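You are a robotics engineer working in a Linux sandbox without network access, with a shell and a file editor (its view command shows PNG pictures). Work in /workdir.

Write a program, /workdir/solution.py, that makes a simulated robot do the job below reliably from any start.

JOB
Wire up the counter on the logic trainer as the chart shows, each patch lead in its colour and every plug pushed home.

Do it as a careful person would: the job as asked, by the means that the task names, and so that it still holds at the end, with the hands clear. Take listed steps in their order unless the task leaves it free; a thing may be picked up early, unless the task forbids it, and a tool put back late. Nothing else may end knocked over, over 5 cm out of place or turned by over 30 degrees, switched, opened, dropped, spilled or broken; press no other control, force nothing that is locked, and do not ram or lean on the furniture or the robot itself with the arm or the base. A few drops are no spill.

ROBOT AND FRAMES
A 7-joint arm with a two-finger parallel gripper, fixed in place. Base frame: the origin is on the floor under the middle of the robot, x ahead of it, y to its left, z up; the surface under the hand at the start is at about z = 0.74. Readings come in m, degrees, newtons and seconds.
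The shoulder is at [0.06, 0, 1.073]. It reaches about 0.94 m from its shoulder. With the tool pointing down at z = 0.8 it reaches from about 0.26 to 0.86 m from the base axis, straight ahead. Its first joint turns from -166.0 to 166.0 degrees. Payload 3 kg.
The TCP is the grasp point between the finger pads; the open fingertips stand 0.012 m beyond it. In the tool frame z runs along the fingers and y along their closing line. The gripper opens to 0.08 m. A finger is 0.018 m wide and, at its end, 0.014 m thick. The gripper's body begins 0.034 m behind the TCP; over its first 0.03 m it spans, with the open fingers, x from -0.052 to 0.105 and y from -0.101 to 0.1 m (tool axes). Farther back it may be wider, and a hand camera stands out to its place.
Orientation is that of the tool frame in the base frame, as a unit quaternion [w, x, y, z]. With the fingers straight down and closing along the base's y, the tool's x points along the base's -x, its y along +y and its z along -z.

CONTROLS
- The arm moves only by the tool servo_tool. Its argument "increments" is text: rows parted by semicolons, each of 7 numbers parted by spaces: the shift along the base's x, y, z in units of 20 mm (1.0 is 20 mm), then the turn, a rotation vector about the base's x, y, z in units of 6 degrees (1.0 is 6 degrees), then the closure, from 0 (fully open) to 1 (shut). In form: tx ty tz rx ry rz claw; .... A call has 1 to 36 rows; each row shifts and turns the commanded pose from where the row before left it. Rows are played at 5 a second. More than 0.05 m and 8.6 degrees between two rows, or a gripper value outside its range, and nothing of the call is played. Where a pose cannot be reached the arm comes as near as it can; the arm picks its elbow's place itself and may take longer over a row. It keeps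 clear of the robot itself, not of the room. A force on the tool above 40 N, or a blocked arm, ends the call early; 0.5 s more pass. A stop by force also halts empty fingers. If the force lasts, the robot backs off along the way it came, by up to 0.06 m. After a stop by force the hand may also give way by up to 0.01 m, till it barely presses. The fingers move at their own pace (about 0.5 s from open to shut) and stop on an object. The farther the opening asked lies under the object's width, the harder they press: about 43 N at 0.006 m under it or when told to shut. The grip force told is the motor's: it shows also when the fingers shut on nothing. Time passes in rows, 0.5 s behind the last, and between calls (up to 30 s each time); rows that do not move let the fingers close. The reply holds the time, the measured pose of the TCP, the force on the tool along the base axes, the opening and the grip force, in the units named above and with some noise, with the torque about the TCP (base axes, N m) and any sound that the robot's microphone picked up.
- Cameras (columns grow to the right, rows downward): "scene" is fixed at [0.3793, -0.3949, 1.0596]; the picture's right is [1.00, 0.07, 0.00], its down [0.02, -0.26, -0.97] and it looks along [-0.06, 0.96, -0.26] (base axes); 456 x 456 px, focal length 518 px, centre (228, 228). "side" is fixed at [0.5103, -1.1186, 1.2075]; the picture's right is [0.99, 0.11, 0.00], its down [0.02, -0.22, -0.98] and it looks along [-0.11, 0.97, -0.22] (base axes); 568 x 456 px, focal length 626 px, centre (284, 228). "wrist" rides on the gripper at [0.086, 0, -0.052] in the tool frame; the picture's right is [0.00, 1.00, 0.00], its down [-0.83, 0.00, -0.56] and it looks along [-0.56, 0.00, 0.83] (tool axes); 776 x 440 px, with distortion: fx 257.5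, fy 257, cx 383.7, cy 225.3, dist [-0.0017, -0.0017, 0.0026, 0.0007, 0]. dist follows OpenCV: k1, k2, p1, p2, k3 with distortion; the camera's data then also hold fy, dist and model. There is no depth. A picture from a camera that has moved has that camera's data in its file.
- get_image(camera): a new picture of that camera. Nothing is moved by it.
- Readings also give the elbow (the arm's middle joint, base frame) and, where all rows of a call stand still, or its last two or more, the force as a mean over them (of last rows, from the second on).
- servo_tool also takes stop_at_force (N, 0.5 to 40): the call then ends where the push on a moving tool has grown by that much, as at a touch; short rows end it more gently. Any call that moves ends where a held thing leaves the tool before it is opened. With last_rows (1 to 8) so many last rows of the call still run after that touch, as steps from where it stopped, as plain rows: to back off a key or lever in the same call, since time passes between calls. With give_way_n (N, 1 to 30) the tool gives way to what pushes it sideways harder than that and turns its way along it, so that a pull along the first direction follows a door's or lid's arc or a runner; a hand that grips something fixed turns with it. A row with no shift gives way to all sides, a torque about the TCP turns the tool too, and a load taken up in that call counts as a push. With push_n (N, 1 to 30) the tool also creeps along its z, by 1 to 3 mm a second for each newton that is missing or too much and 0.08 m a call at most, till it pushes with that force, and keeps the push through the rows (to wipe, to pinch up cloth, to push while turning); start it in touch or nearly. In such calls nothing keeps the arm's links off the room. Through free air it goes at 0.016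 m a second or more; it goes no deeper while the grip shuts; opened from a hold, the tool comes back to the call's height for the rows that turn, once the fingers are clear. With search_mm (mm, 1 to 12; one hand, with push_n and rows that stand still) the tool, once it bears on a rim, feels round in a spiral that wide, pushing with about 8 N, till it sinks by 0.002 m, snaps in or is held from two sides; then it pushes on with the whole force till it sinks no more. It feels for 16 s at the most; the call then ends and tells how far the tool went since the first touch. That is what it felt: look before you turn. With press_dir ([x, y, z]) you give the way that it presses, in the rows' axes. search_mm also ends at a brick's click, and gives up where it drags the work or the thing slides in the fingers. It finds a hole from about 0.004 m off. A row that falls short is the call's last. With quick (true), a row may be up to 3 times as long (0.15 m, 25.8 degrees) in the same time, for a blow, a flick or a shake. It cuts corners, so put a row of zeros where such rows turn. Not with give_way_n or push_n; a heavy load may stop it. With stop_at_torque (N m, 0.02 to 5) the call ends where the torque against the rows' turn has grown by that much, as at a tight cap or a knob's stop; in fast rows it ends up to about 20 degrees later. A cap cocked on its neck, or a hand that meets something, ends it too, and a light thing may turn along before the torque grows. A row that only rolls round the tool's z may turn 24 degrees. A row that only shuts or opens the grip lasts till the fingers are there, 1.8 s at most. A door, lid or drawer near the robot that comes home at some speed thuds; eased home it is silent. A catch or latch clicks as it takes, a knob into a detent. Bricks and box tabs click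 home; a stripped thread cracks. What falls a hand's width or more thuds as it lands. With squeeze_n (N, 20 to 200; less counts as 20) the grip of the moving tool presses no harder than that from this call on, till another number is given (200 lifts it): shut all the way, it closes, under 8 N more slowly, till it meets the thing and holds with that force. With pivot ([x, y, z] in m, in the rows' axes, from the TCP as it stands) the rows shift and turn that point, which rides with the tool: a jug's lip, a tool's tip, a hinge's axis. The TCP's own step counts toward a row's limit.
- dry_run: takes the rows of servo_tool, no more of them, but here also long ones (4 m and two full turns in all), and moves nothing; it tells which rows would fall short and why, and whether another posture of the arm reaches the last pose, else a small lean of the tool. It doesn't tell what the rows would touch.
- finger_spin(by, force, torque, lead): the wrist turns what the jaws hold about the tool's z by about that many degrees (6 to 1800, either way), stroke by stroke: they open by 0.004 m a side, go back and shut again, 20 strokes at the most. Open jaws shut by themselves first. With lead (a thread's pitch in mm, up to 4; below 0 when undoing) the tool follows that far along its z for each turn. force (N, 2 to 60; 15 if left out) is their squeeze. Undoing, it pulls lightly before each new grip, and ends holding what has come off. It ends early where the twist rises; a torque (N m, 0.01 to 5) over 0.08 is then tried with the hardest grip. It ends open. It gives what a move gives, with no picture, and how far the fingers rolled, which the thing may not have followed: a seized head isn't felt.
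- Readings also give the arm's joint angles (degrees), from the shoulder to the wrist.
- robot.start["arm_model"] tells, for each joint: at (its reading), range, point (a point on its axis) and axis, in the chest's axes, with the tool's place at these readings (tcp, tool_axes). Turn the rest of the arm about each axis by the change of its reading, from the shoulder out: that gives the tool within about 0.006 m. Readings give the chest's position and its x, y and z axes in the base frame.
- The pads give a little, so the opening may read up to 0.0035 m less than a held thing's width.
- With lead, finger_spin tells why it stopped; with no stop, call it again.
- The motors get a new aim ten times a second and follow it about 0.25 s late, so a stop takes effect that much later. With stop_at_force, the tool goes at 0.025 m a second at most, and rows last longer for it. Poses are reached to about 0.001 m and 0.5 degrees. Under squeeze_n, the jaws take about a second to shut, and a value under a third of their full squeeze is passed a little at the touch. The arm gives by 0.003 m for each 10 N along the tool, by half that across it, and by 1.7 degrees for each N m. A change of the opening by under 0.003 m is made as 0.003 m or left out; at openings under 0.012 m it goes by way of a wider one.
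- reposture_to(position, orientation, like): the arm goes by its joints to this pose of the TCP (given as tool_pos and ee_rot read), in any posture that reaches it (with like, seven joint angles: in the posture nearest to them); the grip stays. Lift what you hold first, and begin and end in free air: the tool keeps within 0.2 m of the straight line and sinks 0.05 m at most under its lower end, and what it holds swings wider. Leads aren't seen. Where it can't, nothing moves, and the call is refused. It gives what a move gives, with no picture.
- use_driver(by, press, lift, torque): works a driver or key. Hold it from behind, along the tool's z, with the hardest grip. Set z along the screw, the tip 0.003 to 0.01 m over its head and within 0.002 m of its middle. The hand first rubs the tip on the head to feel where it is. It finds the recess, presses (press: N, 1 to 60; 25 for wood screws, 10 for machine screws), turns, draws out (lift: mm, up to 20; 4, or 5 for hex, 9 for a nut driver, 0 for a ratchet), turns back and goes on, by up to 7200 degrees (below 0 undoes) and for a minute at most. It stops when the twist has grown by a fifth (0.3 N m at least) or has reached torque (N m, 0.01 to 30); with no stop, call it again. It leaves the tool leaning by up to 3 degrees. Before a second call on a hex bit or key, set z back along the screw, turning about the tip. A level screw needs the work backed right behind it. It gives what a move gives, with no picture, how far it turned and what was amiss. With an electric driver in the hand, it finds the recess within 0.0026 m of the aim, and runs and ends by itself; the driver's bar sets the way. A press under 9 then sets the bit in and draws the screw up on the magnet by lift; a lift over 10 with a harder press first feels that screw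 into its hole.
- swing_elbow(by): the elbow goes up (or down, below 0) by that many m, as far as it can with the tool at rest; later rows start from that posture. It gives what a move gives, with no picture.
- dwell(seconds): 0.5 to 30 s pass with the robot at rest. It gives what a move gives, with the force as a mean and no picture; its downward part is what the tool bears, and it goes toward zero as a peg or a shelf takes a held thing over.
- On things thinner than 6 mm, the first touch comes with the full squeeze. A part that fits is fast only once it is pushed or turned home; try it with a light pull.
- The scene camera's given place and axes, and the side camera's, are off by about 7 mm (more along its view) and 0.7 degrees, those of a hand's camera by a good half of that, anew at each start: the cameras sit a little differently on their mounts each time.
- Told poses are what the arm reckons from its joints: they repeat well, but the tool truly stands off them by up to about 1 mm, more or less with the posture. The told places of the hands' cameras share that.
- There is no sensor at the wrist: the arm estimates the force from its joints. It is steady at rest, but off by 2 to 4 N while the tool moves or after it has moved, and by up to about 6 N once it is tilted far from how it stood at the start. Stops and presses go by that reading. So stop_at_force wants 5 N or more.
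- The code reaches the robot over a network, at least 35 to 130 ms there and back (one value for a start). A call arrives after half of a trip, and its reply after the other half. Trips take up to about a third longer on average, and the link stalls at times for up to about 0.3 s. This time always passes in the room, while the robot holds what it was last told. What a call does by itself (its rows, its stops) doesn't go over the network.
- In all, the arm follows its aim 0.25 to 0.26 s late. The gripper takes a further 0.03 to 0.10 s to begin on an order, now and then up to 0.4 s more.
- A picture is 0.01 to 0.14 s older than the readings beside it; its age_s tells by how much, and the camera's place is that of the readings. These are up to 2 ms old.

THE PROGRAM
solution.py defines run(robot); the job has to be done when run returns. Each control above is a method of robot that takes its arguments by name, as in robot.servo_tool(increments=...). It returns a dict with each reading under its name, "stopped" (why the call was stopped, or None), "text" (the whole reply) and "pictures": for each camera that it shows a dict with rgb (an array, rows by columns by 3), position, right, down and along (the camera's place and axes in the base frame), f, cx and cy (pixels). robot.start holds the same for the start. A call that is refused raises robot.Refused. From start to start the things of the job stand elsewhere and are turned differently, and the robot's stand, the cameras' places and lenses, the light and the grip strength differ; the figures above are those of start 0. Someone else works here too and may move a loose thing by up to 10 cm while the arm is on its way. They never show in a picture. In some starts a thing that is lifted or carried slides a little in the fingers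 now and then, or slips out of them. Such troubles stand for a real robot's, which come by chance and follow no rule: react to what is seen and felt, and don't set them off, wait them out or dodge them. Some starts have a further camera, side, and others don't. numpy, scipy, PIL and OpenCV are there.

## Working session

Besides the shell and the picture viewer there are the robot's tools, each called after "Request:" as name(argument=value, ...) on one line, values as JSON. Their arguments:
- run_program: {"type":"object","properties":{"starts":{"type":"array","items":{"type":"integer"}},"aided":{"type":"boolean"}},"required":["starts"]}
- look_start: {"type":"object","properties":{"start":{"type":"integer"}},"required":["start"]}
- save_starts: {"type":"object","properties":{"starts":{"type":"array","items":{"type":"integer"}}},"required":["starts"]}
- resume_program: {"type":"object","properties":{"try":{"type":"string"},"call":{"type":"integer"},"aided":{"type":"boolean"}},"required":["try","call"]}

Start 0 reads:
time_s: 0.0
tool_pos: [0.3612, 0.3239, 1.0817]
ee_rot: [0.0, 0.0, 1.0, 0.0]
ft_force: [0.0, 0.0, 0.0]
torque: [0.0, 0.0, 0.0]
width: 0.08
grasp_force: 0.0
joint angles: [47.1, -18.6, 0.0, 137.0, 0.0, 61.6, 47.1]
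elbow: [0.044, -0.0171, 1.399]
chest position: [0.0, 0.0, 1.073]
chest axes: [[1.0, 0.0, 0.0], [0.0, 1.0, 0.0], [0.0, 0.0, 1.0]]
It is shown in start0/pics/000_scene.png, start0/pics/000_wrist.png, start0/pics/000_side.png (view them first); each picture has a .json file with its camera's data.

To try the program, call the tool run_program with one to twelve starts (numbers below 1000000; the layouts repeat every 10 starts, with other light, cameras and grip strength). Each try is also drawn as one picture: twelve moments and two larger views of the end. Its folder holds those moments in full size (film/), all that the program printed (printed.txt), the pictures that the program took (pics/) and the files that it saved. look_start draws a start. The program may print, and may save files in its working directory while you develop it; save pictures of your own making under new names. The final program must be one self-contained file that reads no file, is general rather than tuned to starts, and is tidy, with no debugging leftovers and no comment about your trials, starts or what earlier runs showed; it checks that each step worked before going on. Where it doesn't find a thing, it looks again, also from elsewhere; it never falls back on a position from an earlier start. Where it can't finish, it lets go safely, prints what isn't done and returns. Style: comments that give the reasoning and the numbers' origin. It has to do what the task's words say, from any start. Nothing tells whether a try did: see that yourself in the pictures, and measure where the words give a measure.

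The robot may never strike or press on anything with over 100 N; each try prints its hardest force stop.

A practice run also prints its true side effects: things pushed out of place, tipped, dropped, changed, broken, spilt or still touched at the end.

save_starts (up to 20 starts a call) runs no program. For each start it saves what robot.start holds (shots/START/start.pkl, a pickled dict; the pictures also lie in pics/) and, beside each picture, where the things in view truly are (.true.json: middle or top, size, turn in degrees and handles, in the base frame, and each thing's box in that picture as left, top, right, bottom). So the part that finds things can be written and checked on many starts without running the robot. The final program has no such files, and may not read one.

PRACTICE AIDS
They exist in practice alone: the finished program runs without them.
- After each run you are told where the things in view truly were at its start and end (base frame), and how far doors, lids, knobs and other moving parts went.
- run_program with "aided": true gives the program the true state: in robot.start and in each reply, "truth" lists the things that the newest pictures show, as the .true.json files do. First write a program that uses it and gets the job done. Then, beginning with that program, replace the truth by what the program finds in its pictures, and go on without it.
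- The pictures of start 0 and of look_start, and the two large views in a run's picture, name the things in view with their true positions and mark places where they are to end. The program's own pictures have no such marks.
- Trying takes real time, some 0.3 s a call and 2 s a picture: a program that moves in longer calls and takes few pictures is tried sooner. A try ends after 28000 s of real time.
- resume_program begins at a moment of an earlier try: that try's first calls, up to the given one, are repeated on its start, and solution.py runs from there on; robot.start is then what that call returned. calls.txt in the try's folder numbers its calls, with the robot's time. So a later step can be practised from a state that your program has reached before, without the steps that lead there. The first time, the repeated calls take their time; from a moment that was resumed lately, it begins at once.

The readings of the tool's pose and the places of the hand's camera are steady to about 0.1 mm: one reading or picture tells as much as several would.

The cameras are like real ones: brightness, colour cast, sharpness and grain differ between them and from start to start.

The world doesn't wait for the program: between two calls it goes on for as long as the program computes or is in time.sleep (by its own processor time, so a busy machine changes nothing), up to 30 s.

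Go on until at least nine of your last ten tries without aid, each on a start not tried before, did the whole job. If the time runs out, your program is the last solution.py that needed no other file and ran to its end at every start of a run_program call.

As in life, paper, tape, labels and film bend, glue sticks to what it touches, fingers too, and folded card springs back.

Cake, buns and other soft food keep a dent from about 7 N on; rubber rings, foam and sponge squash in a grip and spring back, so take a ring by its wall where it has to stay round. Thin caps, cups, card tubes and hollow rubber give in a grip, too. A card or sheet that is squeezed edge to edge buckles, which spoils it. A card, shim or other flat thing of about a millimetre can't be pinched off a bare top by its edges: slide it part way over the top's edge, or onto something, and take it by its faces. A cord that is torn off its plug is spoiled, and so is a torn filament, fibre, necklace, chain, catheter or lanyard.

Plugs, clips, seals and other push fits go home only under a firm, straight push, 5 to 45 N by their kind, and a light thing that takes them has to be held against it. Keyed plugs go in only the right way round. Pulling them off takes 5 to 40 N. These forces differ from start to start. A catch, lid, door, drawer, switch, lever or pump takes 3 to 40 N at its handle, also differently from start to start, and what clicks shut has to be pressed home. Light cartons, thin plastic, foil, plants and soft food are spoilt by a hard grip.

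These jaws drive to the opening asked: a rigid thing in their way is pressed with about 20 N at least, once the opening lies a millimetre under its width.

```bash
cd /workdir; ls -laR . | head -50; cat start0/pics/*.json; nproc; free -g; python3 -V
```

```text
.:
total 16
drwxr-xr-x  4 agent agent 4096 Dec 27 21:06 .
drwxr-xr-x 22 root  root  4096 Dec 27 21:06 ..
drwxr-xr-x  2 agent agent 4096 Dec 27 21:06 pics
drwxr-xr-x  3 agent agent 4096 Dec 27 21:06 start0

./pics:
total 8
drwxr-xr-x 2 agent agent 4096 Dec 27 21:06 .
drwxr-xr-x 4 agent agent 4096 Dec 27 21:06 ..

./start0:
total 12
drwxr-xr-x 3 agent agent 4096 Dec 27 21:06 .
drwxr-xr-x 4 agent agent 4096 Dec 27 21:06 ..
drwxr-xr-x 2 agent agent 4096 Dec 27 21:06 pics

./start0/pics:
total 1144
drwxr-xr-x 2 agent agent   4096 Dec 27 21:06 .
drwxr-xr-x 3 agent agent   4096 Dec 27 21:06 ..
-rw-r--r-- 1 agent agent    196 Jan  1  1970 000_scene.json
-rw-r--r-- 1 agent agent 272248 Jan  1  1970 000_scene.png
-rw-r--r-- 1 agent agent    197 Jan  1  1970 000_side.json
-rw-r--r-- 1 agent agent 351397 Jan  1  1970 000_side.png
-rw-r--r-- 1 agent agent    273 Jan  1  1970 000_wrist.json
-rw-r--r-- 1 agent agent 521005 Jan  1  1970 000_wrist.png
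{"position": [0.3793, -0.3949, 1.0596], "right": [0.9978, 0.0663, 0.0], "down": [0.0173, -0.2598, -0.9655], "along": [-0.064, 0.9634, -0.2603], "f": 518.2, "cx": 228.0, "cy": 228.0, "age_s": 0.09}{"position": [0.5103, -1.1186, 1.2075], "right": [0.9941, 0.1086, 0.0], "down": [0.0236, -0.2156, -0.9762], "along": [-0.106, 0.9704, -0.2169], "f": 626.4, "cx": 284.0, "cy": 228.0, "age_s": 0.087}{"position": [0.2753, 0.3237, 1.1333], "right": [0.0007, 1.0, 0.001], "down": [0.8267, -0.0012, 0.5627], "along": [0.5627, 0.0005, -0.8267], "f": 257.5, "cx": 383.7, "cy": 225.3, "fy": 257.0, "dist": [-0.0017, -0.0017, 0.0026, 0.0007, 0], "model": "radial", "age_s": 0.023}2
               total        used        free      shared  buff/cache   available
Mem:               3           0           3           0           0           3
Swap:              0           0           0
Python 3.13.15
```

View /workdir/start0/pics/000_scene.png

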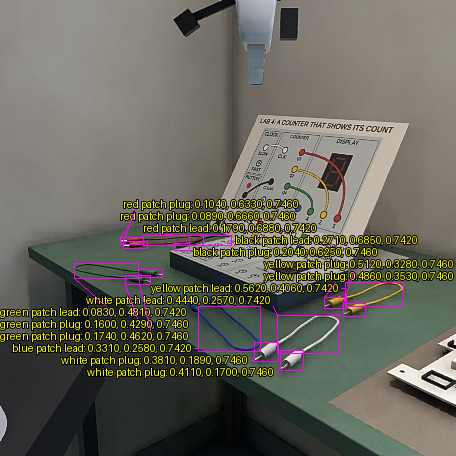

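View /workdir/start0/pics/000_wrist.png

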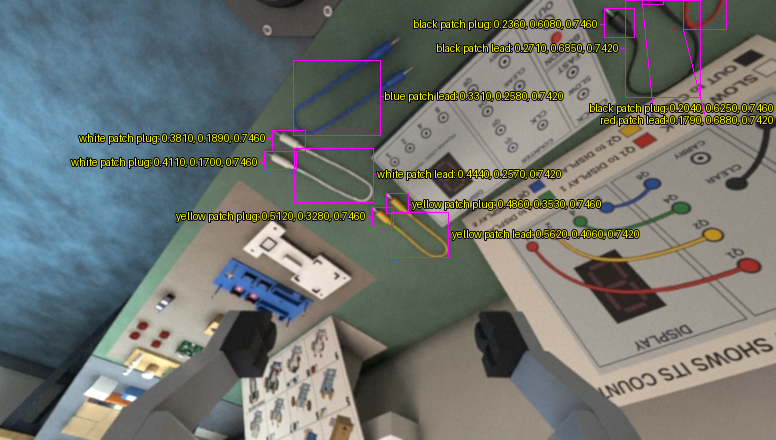

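View /workdir/start0/pics/000_side.png

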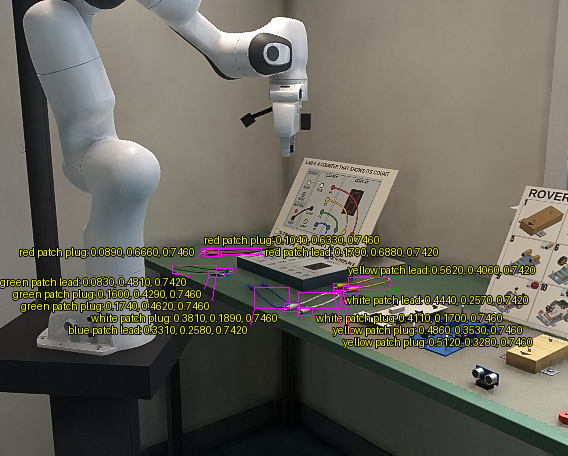

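Request:
save_starts(starts=[0,1,2,3,4,5,6,7,8,9,10,11,12,13,14,15,16,17,18,19])

```text
shots/0: start.pkl, pics/000_scene.true.json, pics/000_wrist.true.json, pics/000_side.true.json
shots/1: start.pkl, pics/000_scene.true.json, pics/000_wrist.true.json, pics/000_side.true.json
shots/2: start.pkl, pics/000_scene.true.json, pics/000_wrist.true.json, pics/000_side.true.json
shots/3: start.pkl, pics/000_scene.true.json, pics/000_wrist.true.json, pics/000_side.true.json
shots/4: start.pkl, pics/000_scene.true.json, pics/000_wrist.true.json, pics/000_side.true.json
shots/5: start.pkl, pics/000_scene.true.json, pics/000_wrist.true.json, pics/000_side.true.json
shots/6: start.pkl, pics/000_scene.true.json, pics/000_wrist.true.json, pics/000_side.true.json
shots/7: start.pkl, pics/000_scene.true.json, pics/000_wrist.true.json, pics/000_side.true.json
shots/8: start.pkl, pics/000_scene.true.json, pics/000_wrist.true.json, pics/000_side.true.json
shots/9: start.pkl, pics/000_scene.true.json, pics/000_wrist.true.json, pics/000_side.true.json
shots/10: start.pkl, pics/000_scene.true.json, pics/000_wrist.true.json, pics/000_side.true.json
shots/11: start.pkl, pics/000_scene.true.json, pics/000_wrist.true.json, pics/000_side.true.json
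shots/12: start.pkl, pics/000_scene.true.json, pics/000_wrist.true.json, pics/000_side.true.json
shots/13: start.pkl, pics/000_scene.true.json, pics/000_wrist.true.json, pics/000_side.true.json
shots/14: start.pkl, pics/000_scene.true.json, pics/000_wrist.true.json, pics/000_side.true.json
shots/15: start.pkl, pics/000_scene.true.json, pics/000_wrist.true.json, pics/000_side.true.json
shots/16: start.pkl, pics/000_scene.true.json, pics/000_wrist.true.json, pics/000_side.true.json
shots/17: start.pkl, pics/000_scene.true.json, pics/000_wrist.true.json, pics/000_side.true.json
shots/18: start.pkl, pics/000_scene.true.json, pics/000_wrist.true.json, pics/000_side.true.json
shots/19: start.pkl, pics/000_scene.true.json, pics/000_wrist.true.json, pics/000_side.true.json
```

```bash
cd /workdir; ls -R shots | head -40; cat shots/0/pics/*wrist*.true.json; python3 -c "
import pickle
d=pickle.load(open('shots/0/start.pkl','rb'))
for k,v in d.items():
    if k=='pictures': print({c:list(p.keys()) for c,p in v.items()})
    else: print(k,v)
"; pip list 2>/dev/null
```

```text
shots:
0
1
10
11
12
13
14
15
16
17
18
19
2
3
4
5
6
7
8
9

shots/0:
pics
start.pkl

shots/0/pics:
000_scene.json
000_scene.png
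000_scene.true.json
000_side.json
000_side.png
000_side.true.json
000_wrist.json
000_wrist.png
000_wrist.true.json

shots/1:
pics
start.pkl
{"time_s": 0.0, "things": [{"name": "white patch lead", "centre": [0.444, 0.257, 0.742], "corners": [[0.393, 0.208, 0.746], [0.423, 0.189, 0.746], [0.484, 0.296, 0.742], [0.462, 0.31, 0.742]], "top_z": 0.746, "box": [294, 148, 373, 202]}, {"name": "white patch plug", "centre": [0.381, 0.189, 0.746], "size": [0.012, 0.012, 0.05], "yaw": -32.0, "tilt": 90, "foot_top_z": [0.74, 0.752], "box": [272, 130, 305, 151]}, {"name": "white patch plug", "centre": [0.411, 0.17, 0.746], "size": [0.012, 0.012, 0.05], "yaw": -32.0, "tilt": 90, "foot_top_z": [0.74, 0.752], "box": [264, 151, 296, 169]}, {"name": "black patch lead", "centre": [0.271, 0.685, 0.742], "corners": [[0.215, 0.646, 0.746], [0.247, 0.629, 0.746], [0.311, 0.709, 0.742], [0.277, 0.734, 0.742]], "top_z": 0.746, "box": [625, 0, 700, 97]}, {"name": "black patch plug", "centre": [0.204, 0.625, 0.746], "size": [0.012, 0.012, 0.05], "yaw": -28.0, "tilt": 90, "foot_top_z": [0.74, 0.752], "box": [642, -5, 663, 4]}, {"name": "black patch plug", "centre": [0.236, 0.608, 0.746], "size": [0.012, 0.012, 0.05], "yaw": -28.0, "tilt": 90, "foot_top_z": [0.74, 0.752], "box": [604, 8, 634, 37]}, {"name": "red patch lead", "centre": [0.179, 0.688, 0.742], "corners": [[0.125, 0.643, 0.746], [0.236, 0.699, 0.742], [0.228, 0.724, 0.742], [0.109, 0.676, 0.746]], "top_z": 0.746, "box": [683, -4, 726, 29]}, {"name": "red patch plug", "centre": [0.089, 0.666, 0.746], "size": [0.012, 0.012, 0.05], "yaw": -65.0, "tilt": 90, "foot_top_z": [0.74, 0.752]}, {"name": "red patch plug", "centre": [0.104, 0.633, 0.746], "size": [0.012, 0.012, 0.05], "yaw": -65.0, "tilt": 90, "foot_top_z": [0.74, 0.752]}, {"name": "yellow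 patch lead", "centre": [0.562, 0.406, 0.742], "corners": [[0.502, 0.369, 0.746], [0.528, 0.344, 0.746], [0.609, 0.435, 0.742], [0.592, 0.455, 0.742]], "top_z": 0.746, "box": [391, 212, 448, 257]}, {"name": "yellow patch plug", "centre": [0.486, 0.353, 0.746], "size": [0.012, 0.012, 0.05], "yaw": -45.0, "tilt": 90, "foot_top_z": [0.74, 0.752], "box": [386, 193, 408, 213]}, {"name": "yellow patch plug", "centre": [0.512, 0.328, 0.746], "size": [0.012, 0.012, 0.05], "yaw": -45.0, "tilt": 90, "foot_top_z": [0.74, 0.752], "box": [372, 207, 393, 225]}, {"name": "green patch lead", "centre": [0.083, 0.481, 0.742], "corners": [[0.027, 0.49, 0.742], [0.139, 0.438, 0.746], [0.153, 0.471, 0.746], [0.038, 0.514, 0.742]], "top_z": 0.746}, {"name": "green patch plug", "centre": [0.16, 0.429, 0.746], "size": [0.012, 0.012, 0.05], "yaw": 67.0, "tilt": 90, "foot_top_z": [0.74, 0.752]}, {"name": "green patch plug", "centre": [0.174, 0.462, 0.746], "size": [0.012, 0.012, 0.05], "yaw": 67.0, "tilt": 90, "foot_top_z": [0.74, 0.752]}, {"name": "blue patch lead", "centre": [0.331, 0.258, 0.742], "corners": [[0.347, 0.201, 0.742], [0.371, 0.213, 0.742], [0.311, 0.326, 0.746], [0.28, 0.307, 0.746]], "top_z": 0.746, "box": [293, 60, 380, 135]}]}stopped None
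text time_s: 0.0
tool_pos: [0.3612, 0.3239, 1.0817]
ee_rot: [0.0, 0.0, 1.0, 0.0]
ft_force: [0.0, 0.0, 0.0]
torque: [0.0, 0.0, 0.0]
width: 0.08
grasp_force: 0.0
joint angles: [47.1, -18.6, 0.0, 137.0, 0.0, 61.6, 47.1]
elbow: [0.044, -0.0171, 1.399]
chest position: [0.0, 0.0, 1.073]
chest axes: [[1.0, 0.0, 0.0], [0.0, 1.0, 0.0], [0.0, 0.0, 1.0]]
time_s 0.0
tool_pos [0.3612, 0.3239, 1.0817]
ee_rot [0.0, 0.0, 1.0, 0.0]
ft_force [0.0, 0.0, 0.0]
torque [0.0, 0.0, 0.0]
width 0.08
grasp_force 0.0
joint angles [47.1, -18.6, 0.0, 137.0, 0.0, 61.6, 47.1]
elbow [0.044, -0.0171, 1.399]
chest position [0.0, 0.0, 1.073]
chest axes [[1.0, 0.0, 0.0], [0.0, 1.0, 0.0], [0.0, 0.0, 1.0]]
{'scene': ['position', 'right', 'down', 'along', 'f', 'cx', 'cy', 'age_s', 'rgb'], 'wrist': ['position', 'right', 'down', 'along', 'f', 'cx', 'cy', 'fy', 'dist', 'model', 'age_s', 'rgb'], 'side': ['position', 'right', 'down', 'along', 'f', 'cx', 'cy', 'age_s', 'rgb']}
arm_model {'at': [47.08, -18.63, 0.01, 137.03, 0.0, 61.58, 47.09], 'range': [[-164.0, 164.0], [-99.0, 99.0], [-164.0, 164.0], [6.0, 174.0], [-164.0, 164.0], [-33.0, 179.0], [-209.0, 119.0]], 'point': [[0.06, 0.0, 0.0], [0.06, 0.0, 0.0], [-0.0088, -0.0739, 0.2994], [0.0445, -0.0167, 0.3258], [0.3012, 0.2594, 0.2157], [0.3012, 0.2594, 0.2157], [0.3611, 0.3239, 0.1088]], 'axis': [[0.0, 0.0, 1.0], [-0.7323, 0.681, 0.0], [-0.2176, -0.234, 0.9476], [-0.7324, 0.6809, 0.0], [0.599, 0.6442, -0.4756], [-0.7323, 0.6809, 0.0], [0.0002, 0.0002, -1.0]], 'slides': [False, False, False, False, False, False, False], 'tcp': [0.3612, 0.3239, 0.0088], 'tool_axes': [[-1.0, 0.0002, -0.0002], [0.0002, 1.0, 0.0002], [0.0002, 0.0002, -1.0]]}
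```

```bash
cd /workdir; mkdir -p view; python3 -c "
import cv2,numpy as np,pickle
for name,rng in (('a',range(0,10)),('b',range(10,20))):
  ims=[cv2.imread(f'shots/{i}/pics/000_wrist.png') for i in rng]
  cv2.imwrite(f'view/w{name}.png',np.vstack([np.hstack(ims[i:i+2]) for i in range(0,10,2)]))
  ims=[cv2.imread(f'shots/{i}/pics/000_scene.png') for i in rng]
  print([i.shape for i in ims])
  ims=[cv2.resize(i,(456,456)) for i in ims]+[np.zeros((456,456,3),np.uint8)]*2
  cv2.imwrite(f'view/s{name}.png',np.vstack([np.hstack(ims[i:i+4]) for i in range(0,12,4)]))
for i in range(20):
  d=pickle.load(open(f'shots/{i}/start.pkl','rb'))
  print(i,d['tool_pos'],d['ee_rot'],d['joint angles'],d['chest position'],d['arm_model']['point'][0],d['pictures']['scene']['position'],d['pictures']['wrist']['f'])
"; python3 -c "
import scipy,cv2,numpy,PIL;print(scipy.__version__,cv2.__version__,numpy.__version__,PIL.__version__)
import matplotlib"; fc-list | head
```

```text
[(456, 456, 3), (456, 456, 3), (456, 456, 3), (456, 456, 3), (456, 456, 3), (456, 456, 3), (456, 456, 3), (456, 456, 3), (456, 456, 3), (456, 456, 3)]
[(456, 456, 3), (456, 456, 3), (456, 456, 3), (456, 456, 3), (456, 456, 3), (456, 456, 3), (456, 456, 3), (456, 456, 3), (456, 456, 3), (456, 456, 3)]
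0 [0.3612, 0.3239, 1.0817] [0.0, 0.0, 1.0, 0.0] [47.1, -18.6, 0.0, 137.0, 0.0, 61.6, 47.1] [0.0, 0.0, 1.073] [0.06, 0.0, 0.0] [ 0.3793 -0.3949  1.0596] 257.5
1 [0.1368, 0.4835, 1.0965] [-0.001, 0.001, 1.0, -0.002] [77.1, -10.9, 3.6, 127.0, 0.9, 64.1, 80.4] [0.0, -0.0001, 1.0732] [0.06, 0.0, 0.0] [ 0.2684 -0.1381  1.3782] 257.5
2 [0.3967, 0.2396, 1.0185] [0.0, -0.001, 1.0, 0.0] [35.1, -19.5, 0.4, 147.7, 0.1, 51.8, 35.3] [-0.0001, -0.0, 1.073] [0.06, 0.0, 0.0] [ 0.5467 -0.4858  1.661 ] 257.5
3 [-0.1012, 0.4676, 1.0177] [-0.002, 0.004, 1.0, 0.0] [68.6, -7.0, 39.9, 133.2, 5.8, 52.3, 105.1] [0.0, 0.0, 1.0729] [0.06, 0.0, 0.0] [ 0.6345 -0.4573  1.6506] 257.5
4 [0.3823, 0.4085, 1.002] [0.0, 0.0, 1.0, 0.0] [51.5, 0.2, 0.3, 129.2, 0.0, 50.6, 51.7] [0.0002, 0.0, 1.0729] [0.06, 0.0, 0.0] [ 0.0767 -0.4134  1.1333] 257.5
5 [0.2439, 0.4735, 0.9931] [0.0, 0.0, 1.0, 0.0] [68.5, -1.1, 0.3, 132.2, 0.0, 48.9, 68.8] [-0.0, -0.0, 1.0731] [0.06, 0.0, 0.0] [ 0.556  -0.0841  1.3807] 257.5
6 [0.2337, 0.386, 1.0259] [-0.001, -0.001, 1.0, 0.0] [64.3, -18.3, 1.4, 145.3, 0.6, 53.0, 65.2] [0.0001, -0.0003, 1.0729] [0.06, 0.0, 0.0] [ 0.4568 -0.0848  1.5598] 257.5
7 [-0.0216, 0.4844, 1.0683] [0.0, 0.0, 1.0, -0.001] [38.2, -18.0, 57.8, 129.1, 17.3, 61.9, 86.3] [0.0001, -0.0, 1.073] [0.06, 0.0, 0.0] [ 0.5914 -0.1868  1.4278] 257.5
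8 [0.0827, 0.4504, 0.9886] [0.0, 0.0, 1.0, 0.0] [70.7, -10.3, 16.4, 143.1, 4.0, 46.9, 84.1] [0.0002, -0.0, 1.0731] [0.06, 0.0, 0.0] [ 0.3463 -0.3473  1.1775] 257.5
9 [0.0588, 0.4557, 1.0185] [0.0, 0.0, 1.0, 0.0] [63.0, -13.3, 26.7, 140.2, 7.6, 52.0, 84.4] [0.0001, -0.0001, 1.0731] [0.06, 0.0, 0.0] [ 0.3737 -0.278   1.4342] 257.5
10 [0.1966, 0.4164, 1.0496] [0.0, 0.0, 1.0, 0.0] [71.8, -17.4, 0.0, 140.8, 0.0, 56.6, 71.8] [-0.0, 0.0001, 1.0729] [0.06, 0.0, 0.0] [ 0.5695 -0.4728  1.6266] 257.5
11 [0.1352, 0.3825, 1.0787] [0.0, 0.0, 1.0, 0.0] [78.6, -28.3, 0.2, 145.8, 0.1, 62.4, 78.7] [0.0001, 0.0001, 1.0732] [0.06, 0.0, 0.0] [0.469  0.0508 1.536 ] 257.5
12 [0.3176, 0.3909, 0.9894] [0.0, 0.0, 1.0, 0.0] [56.5, -7.2, 0.2, 140.0, 0.0, 47.2, 56.6] [0.0001, 0.0, 1.0728] [0.06, 0.0, 0.0] [ 0.4893 -0.4711  1.6961] 257.5
13 [0.0679, 0.5308, 1.0726] [0.0, 0.0, 1.0, 0.001] [79.6, -2.9, 9.4, 121.7, 0.6, 61.1, 88.8] [0.0001, 0.0002, 1.073] [0.06, 0.0, 0.0] [ 0.3248 -0.1769  1.5286] 257.5
14 [0.1992, 0.3309, 1.0668] [0.0, 0.0, 1.0, 0.0] [66.7, -33.7, 0.4, 151.8, 0.3, 61.9, 67.0] [0.0002, 0.0001, 1.073] [0.06, 0.0, 0.0] [ 0.3551 -0.4028  1.35  ] 257.5
15 [-0.0068, 0.5223, 0.9942] [0.0, 0.001, 1.0, 0.0] [97.4, 1.7, -0.1, 128.5, 0.0, 49.7, 97.4] [-0.0, 0.0001, 1.0728] [0.06, 0.0, 0.0] [ 0.3462 -0.3121  1.0726] 257.5
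16 [0.1564, 0.4296, 1.0868] [0.0, 0.0, 1.0, 0.0] [76.2, -19.3, 1.1, 136.9, 0.4, 62.4, 77.0] [0.0001, -0.0002, 1.073] [0.06, 0.0, 0.0] [ 0.6042 -0.3494  1.7617] 257.5
17 [0.0299, 0.4967, 1.0679] [0.0, 0.0, 1.0, 0.0] [52.1, -10.8, 39.8, 128.4, 8.0, 60.2, 87.3] [-0.0001, -0.0, 1.0728] [0.06, 0.0, 0.0] [ 0.3565 -0.1448  1.5765] 257.5
18 [-0.0578, 0.409, 0.9907] [0.0, 0.0, 1.0, 0.0] [67.4, -18.5, 38.9, 147.2, 15.5, 48.4, 94.4] [-0.0, -0.0001, 1.0729] [0.06, 0.0, 0.0] [ 0.6377 -0.2243  1.2017] 257.5
19 [0.4037, 0.3171, 1.083] [0.0, 0.0, 1.0, 0.0] [41.0, -14.2, 1.6, 132.6, 0.5, 61.6, 42.3] [-0.0001, 0.0001, 1.0731] [0.06, 0.0, 0.0] [ 0.3648 -0.3221  1.3697] 257.5
1.16.1 4.12.0 2.3.5 12.3.0Traceback (most recent call last):
  File "<string>", line 3, in <module>
    import matplotlib
ModuleNotFoundError: No module named 'matplotlib'
bash: fc-list: command not found
```

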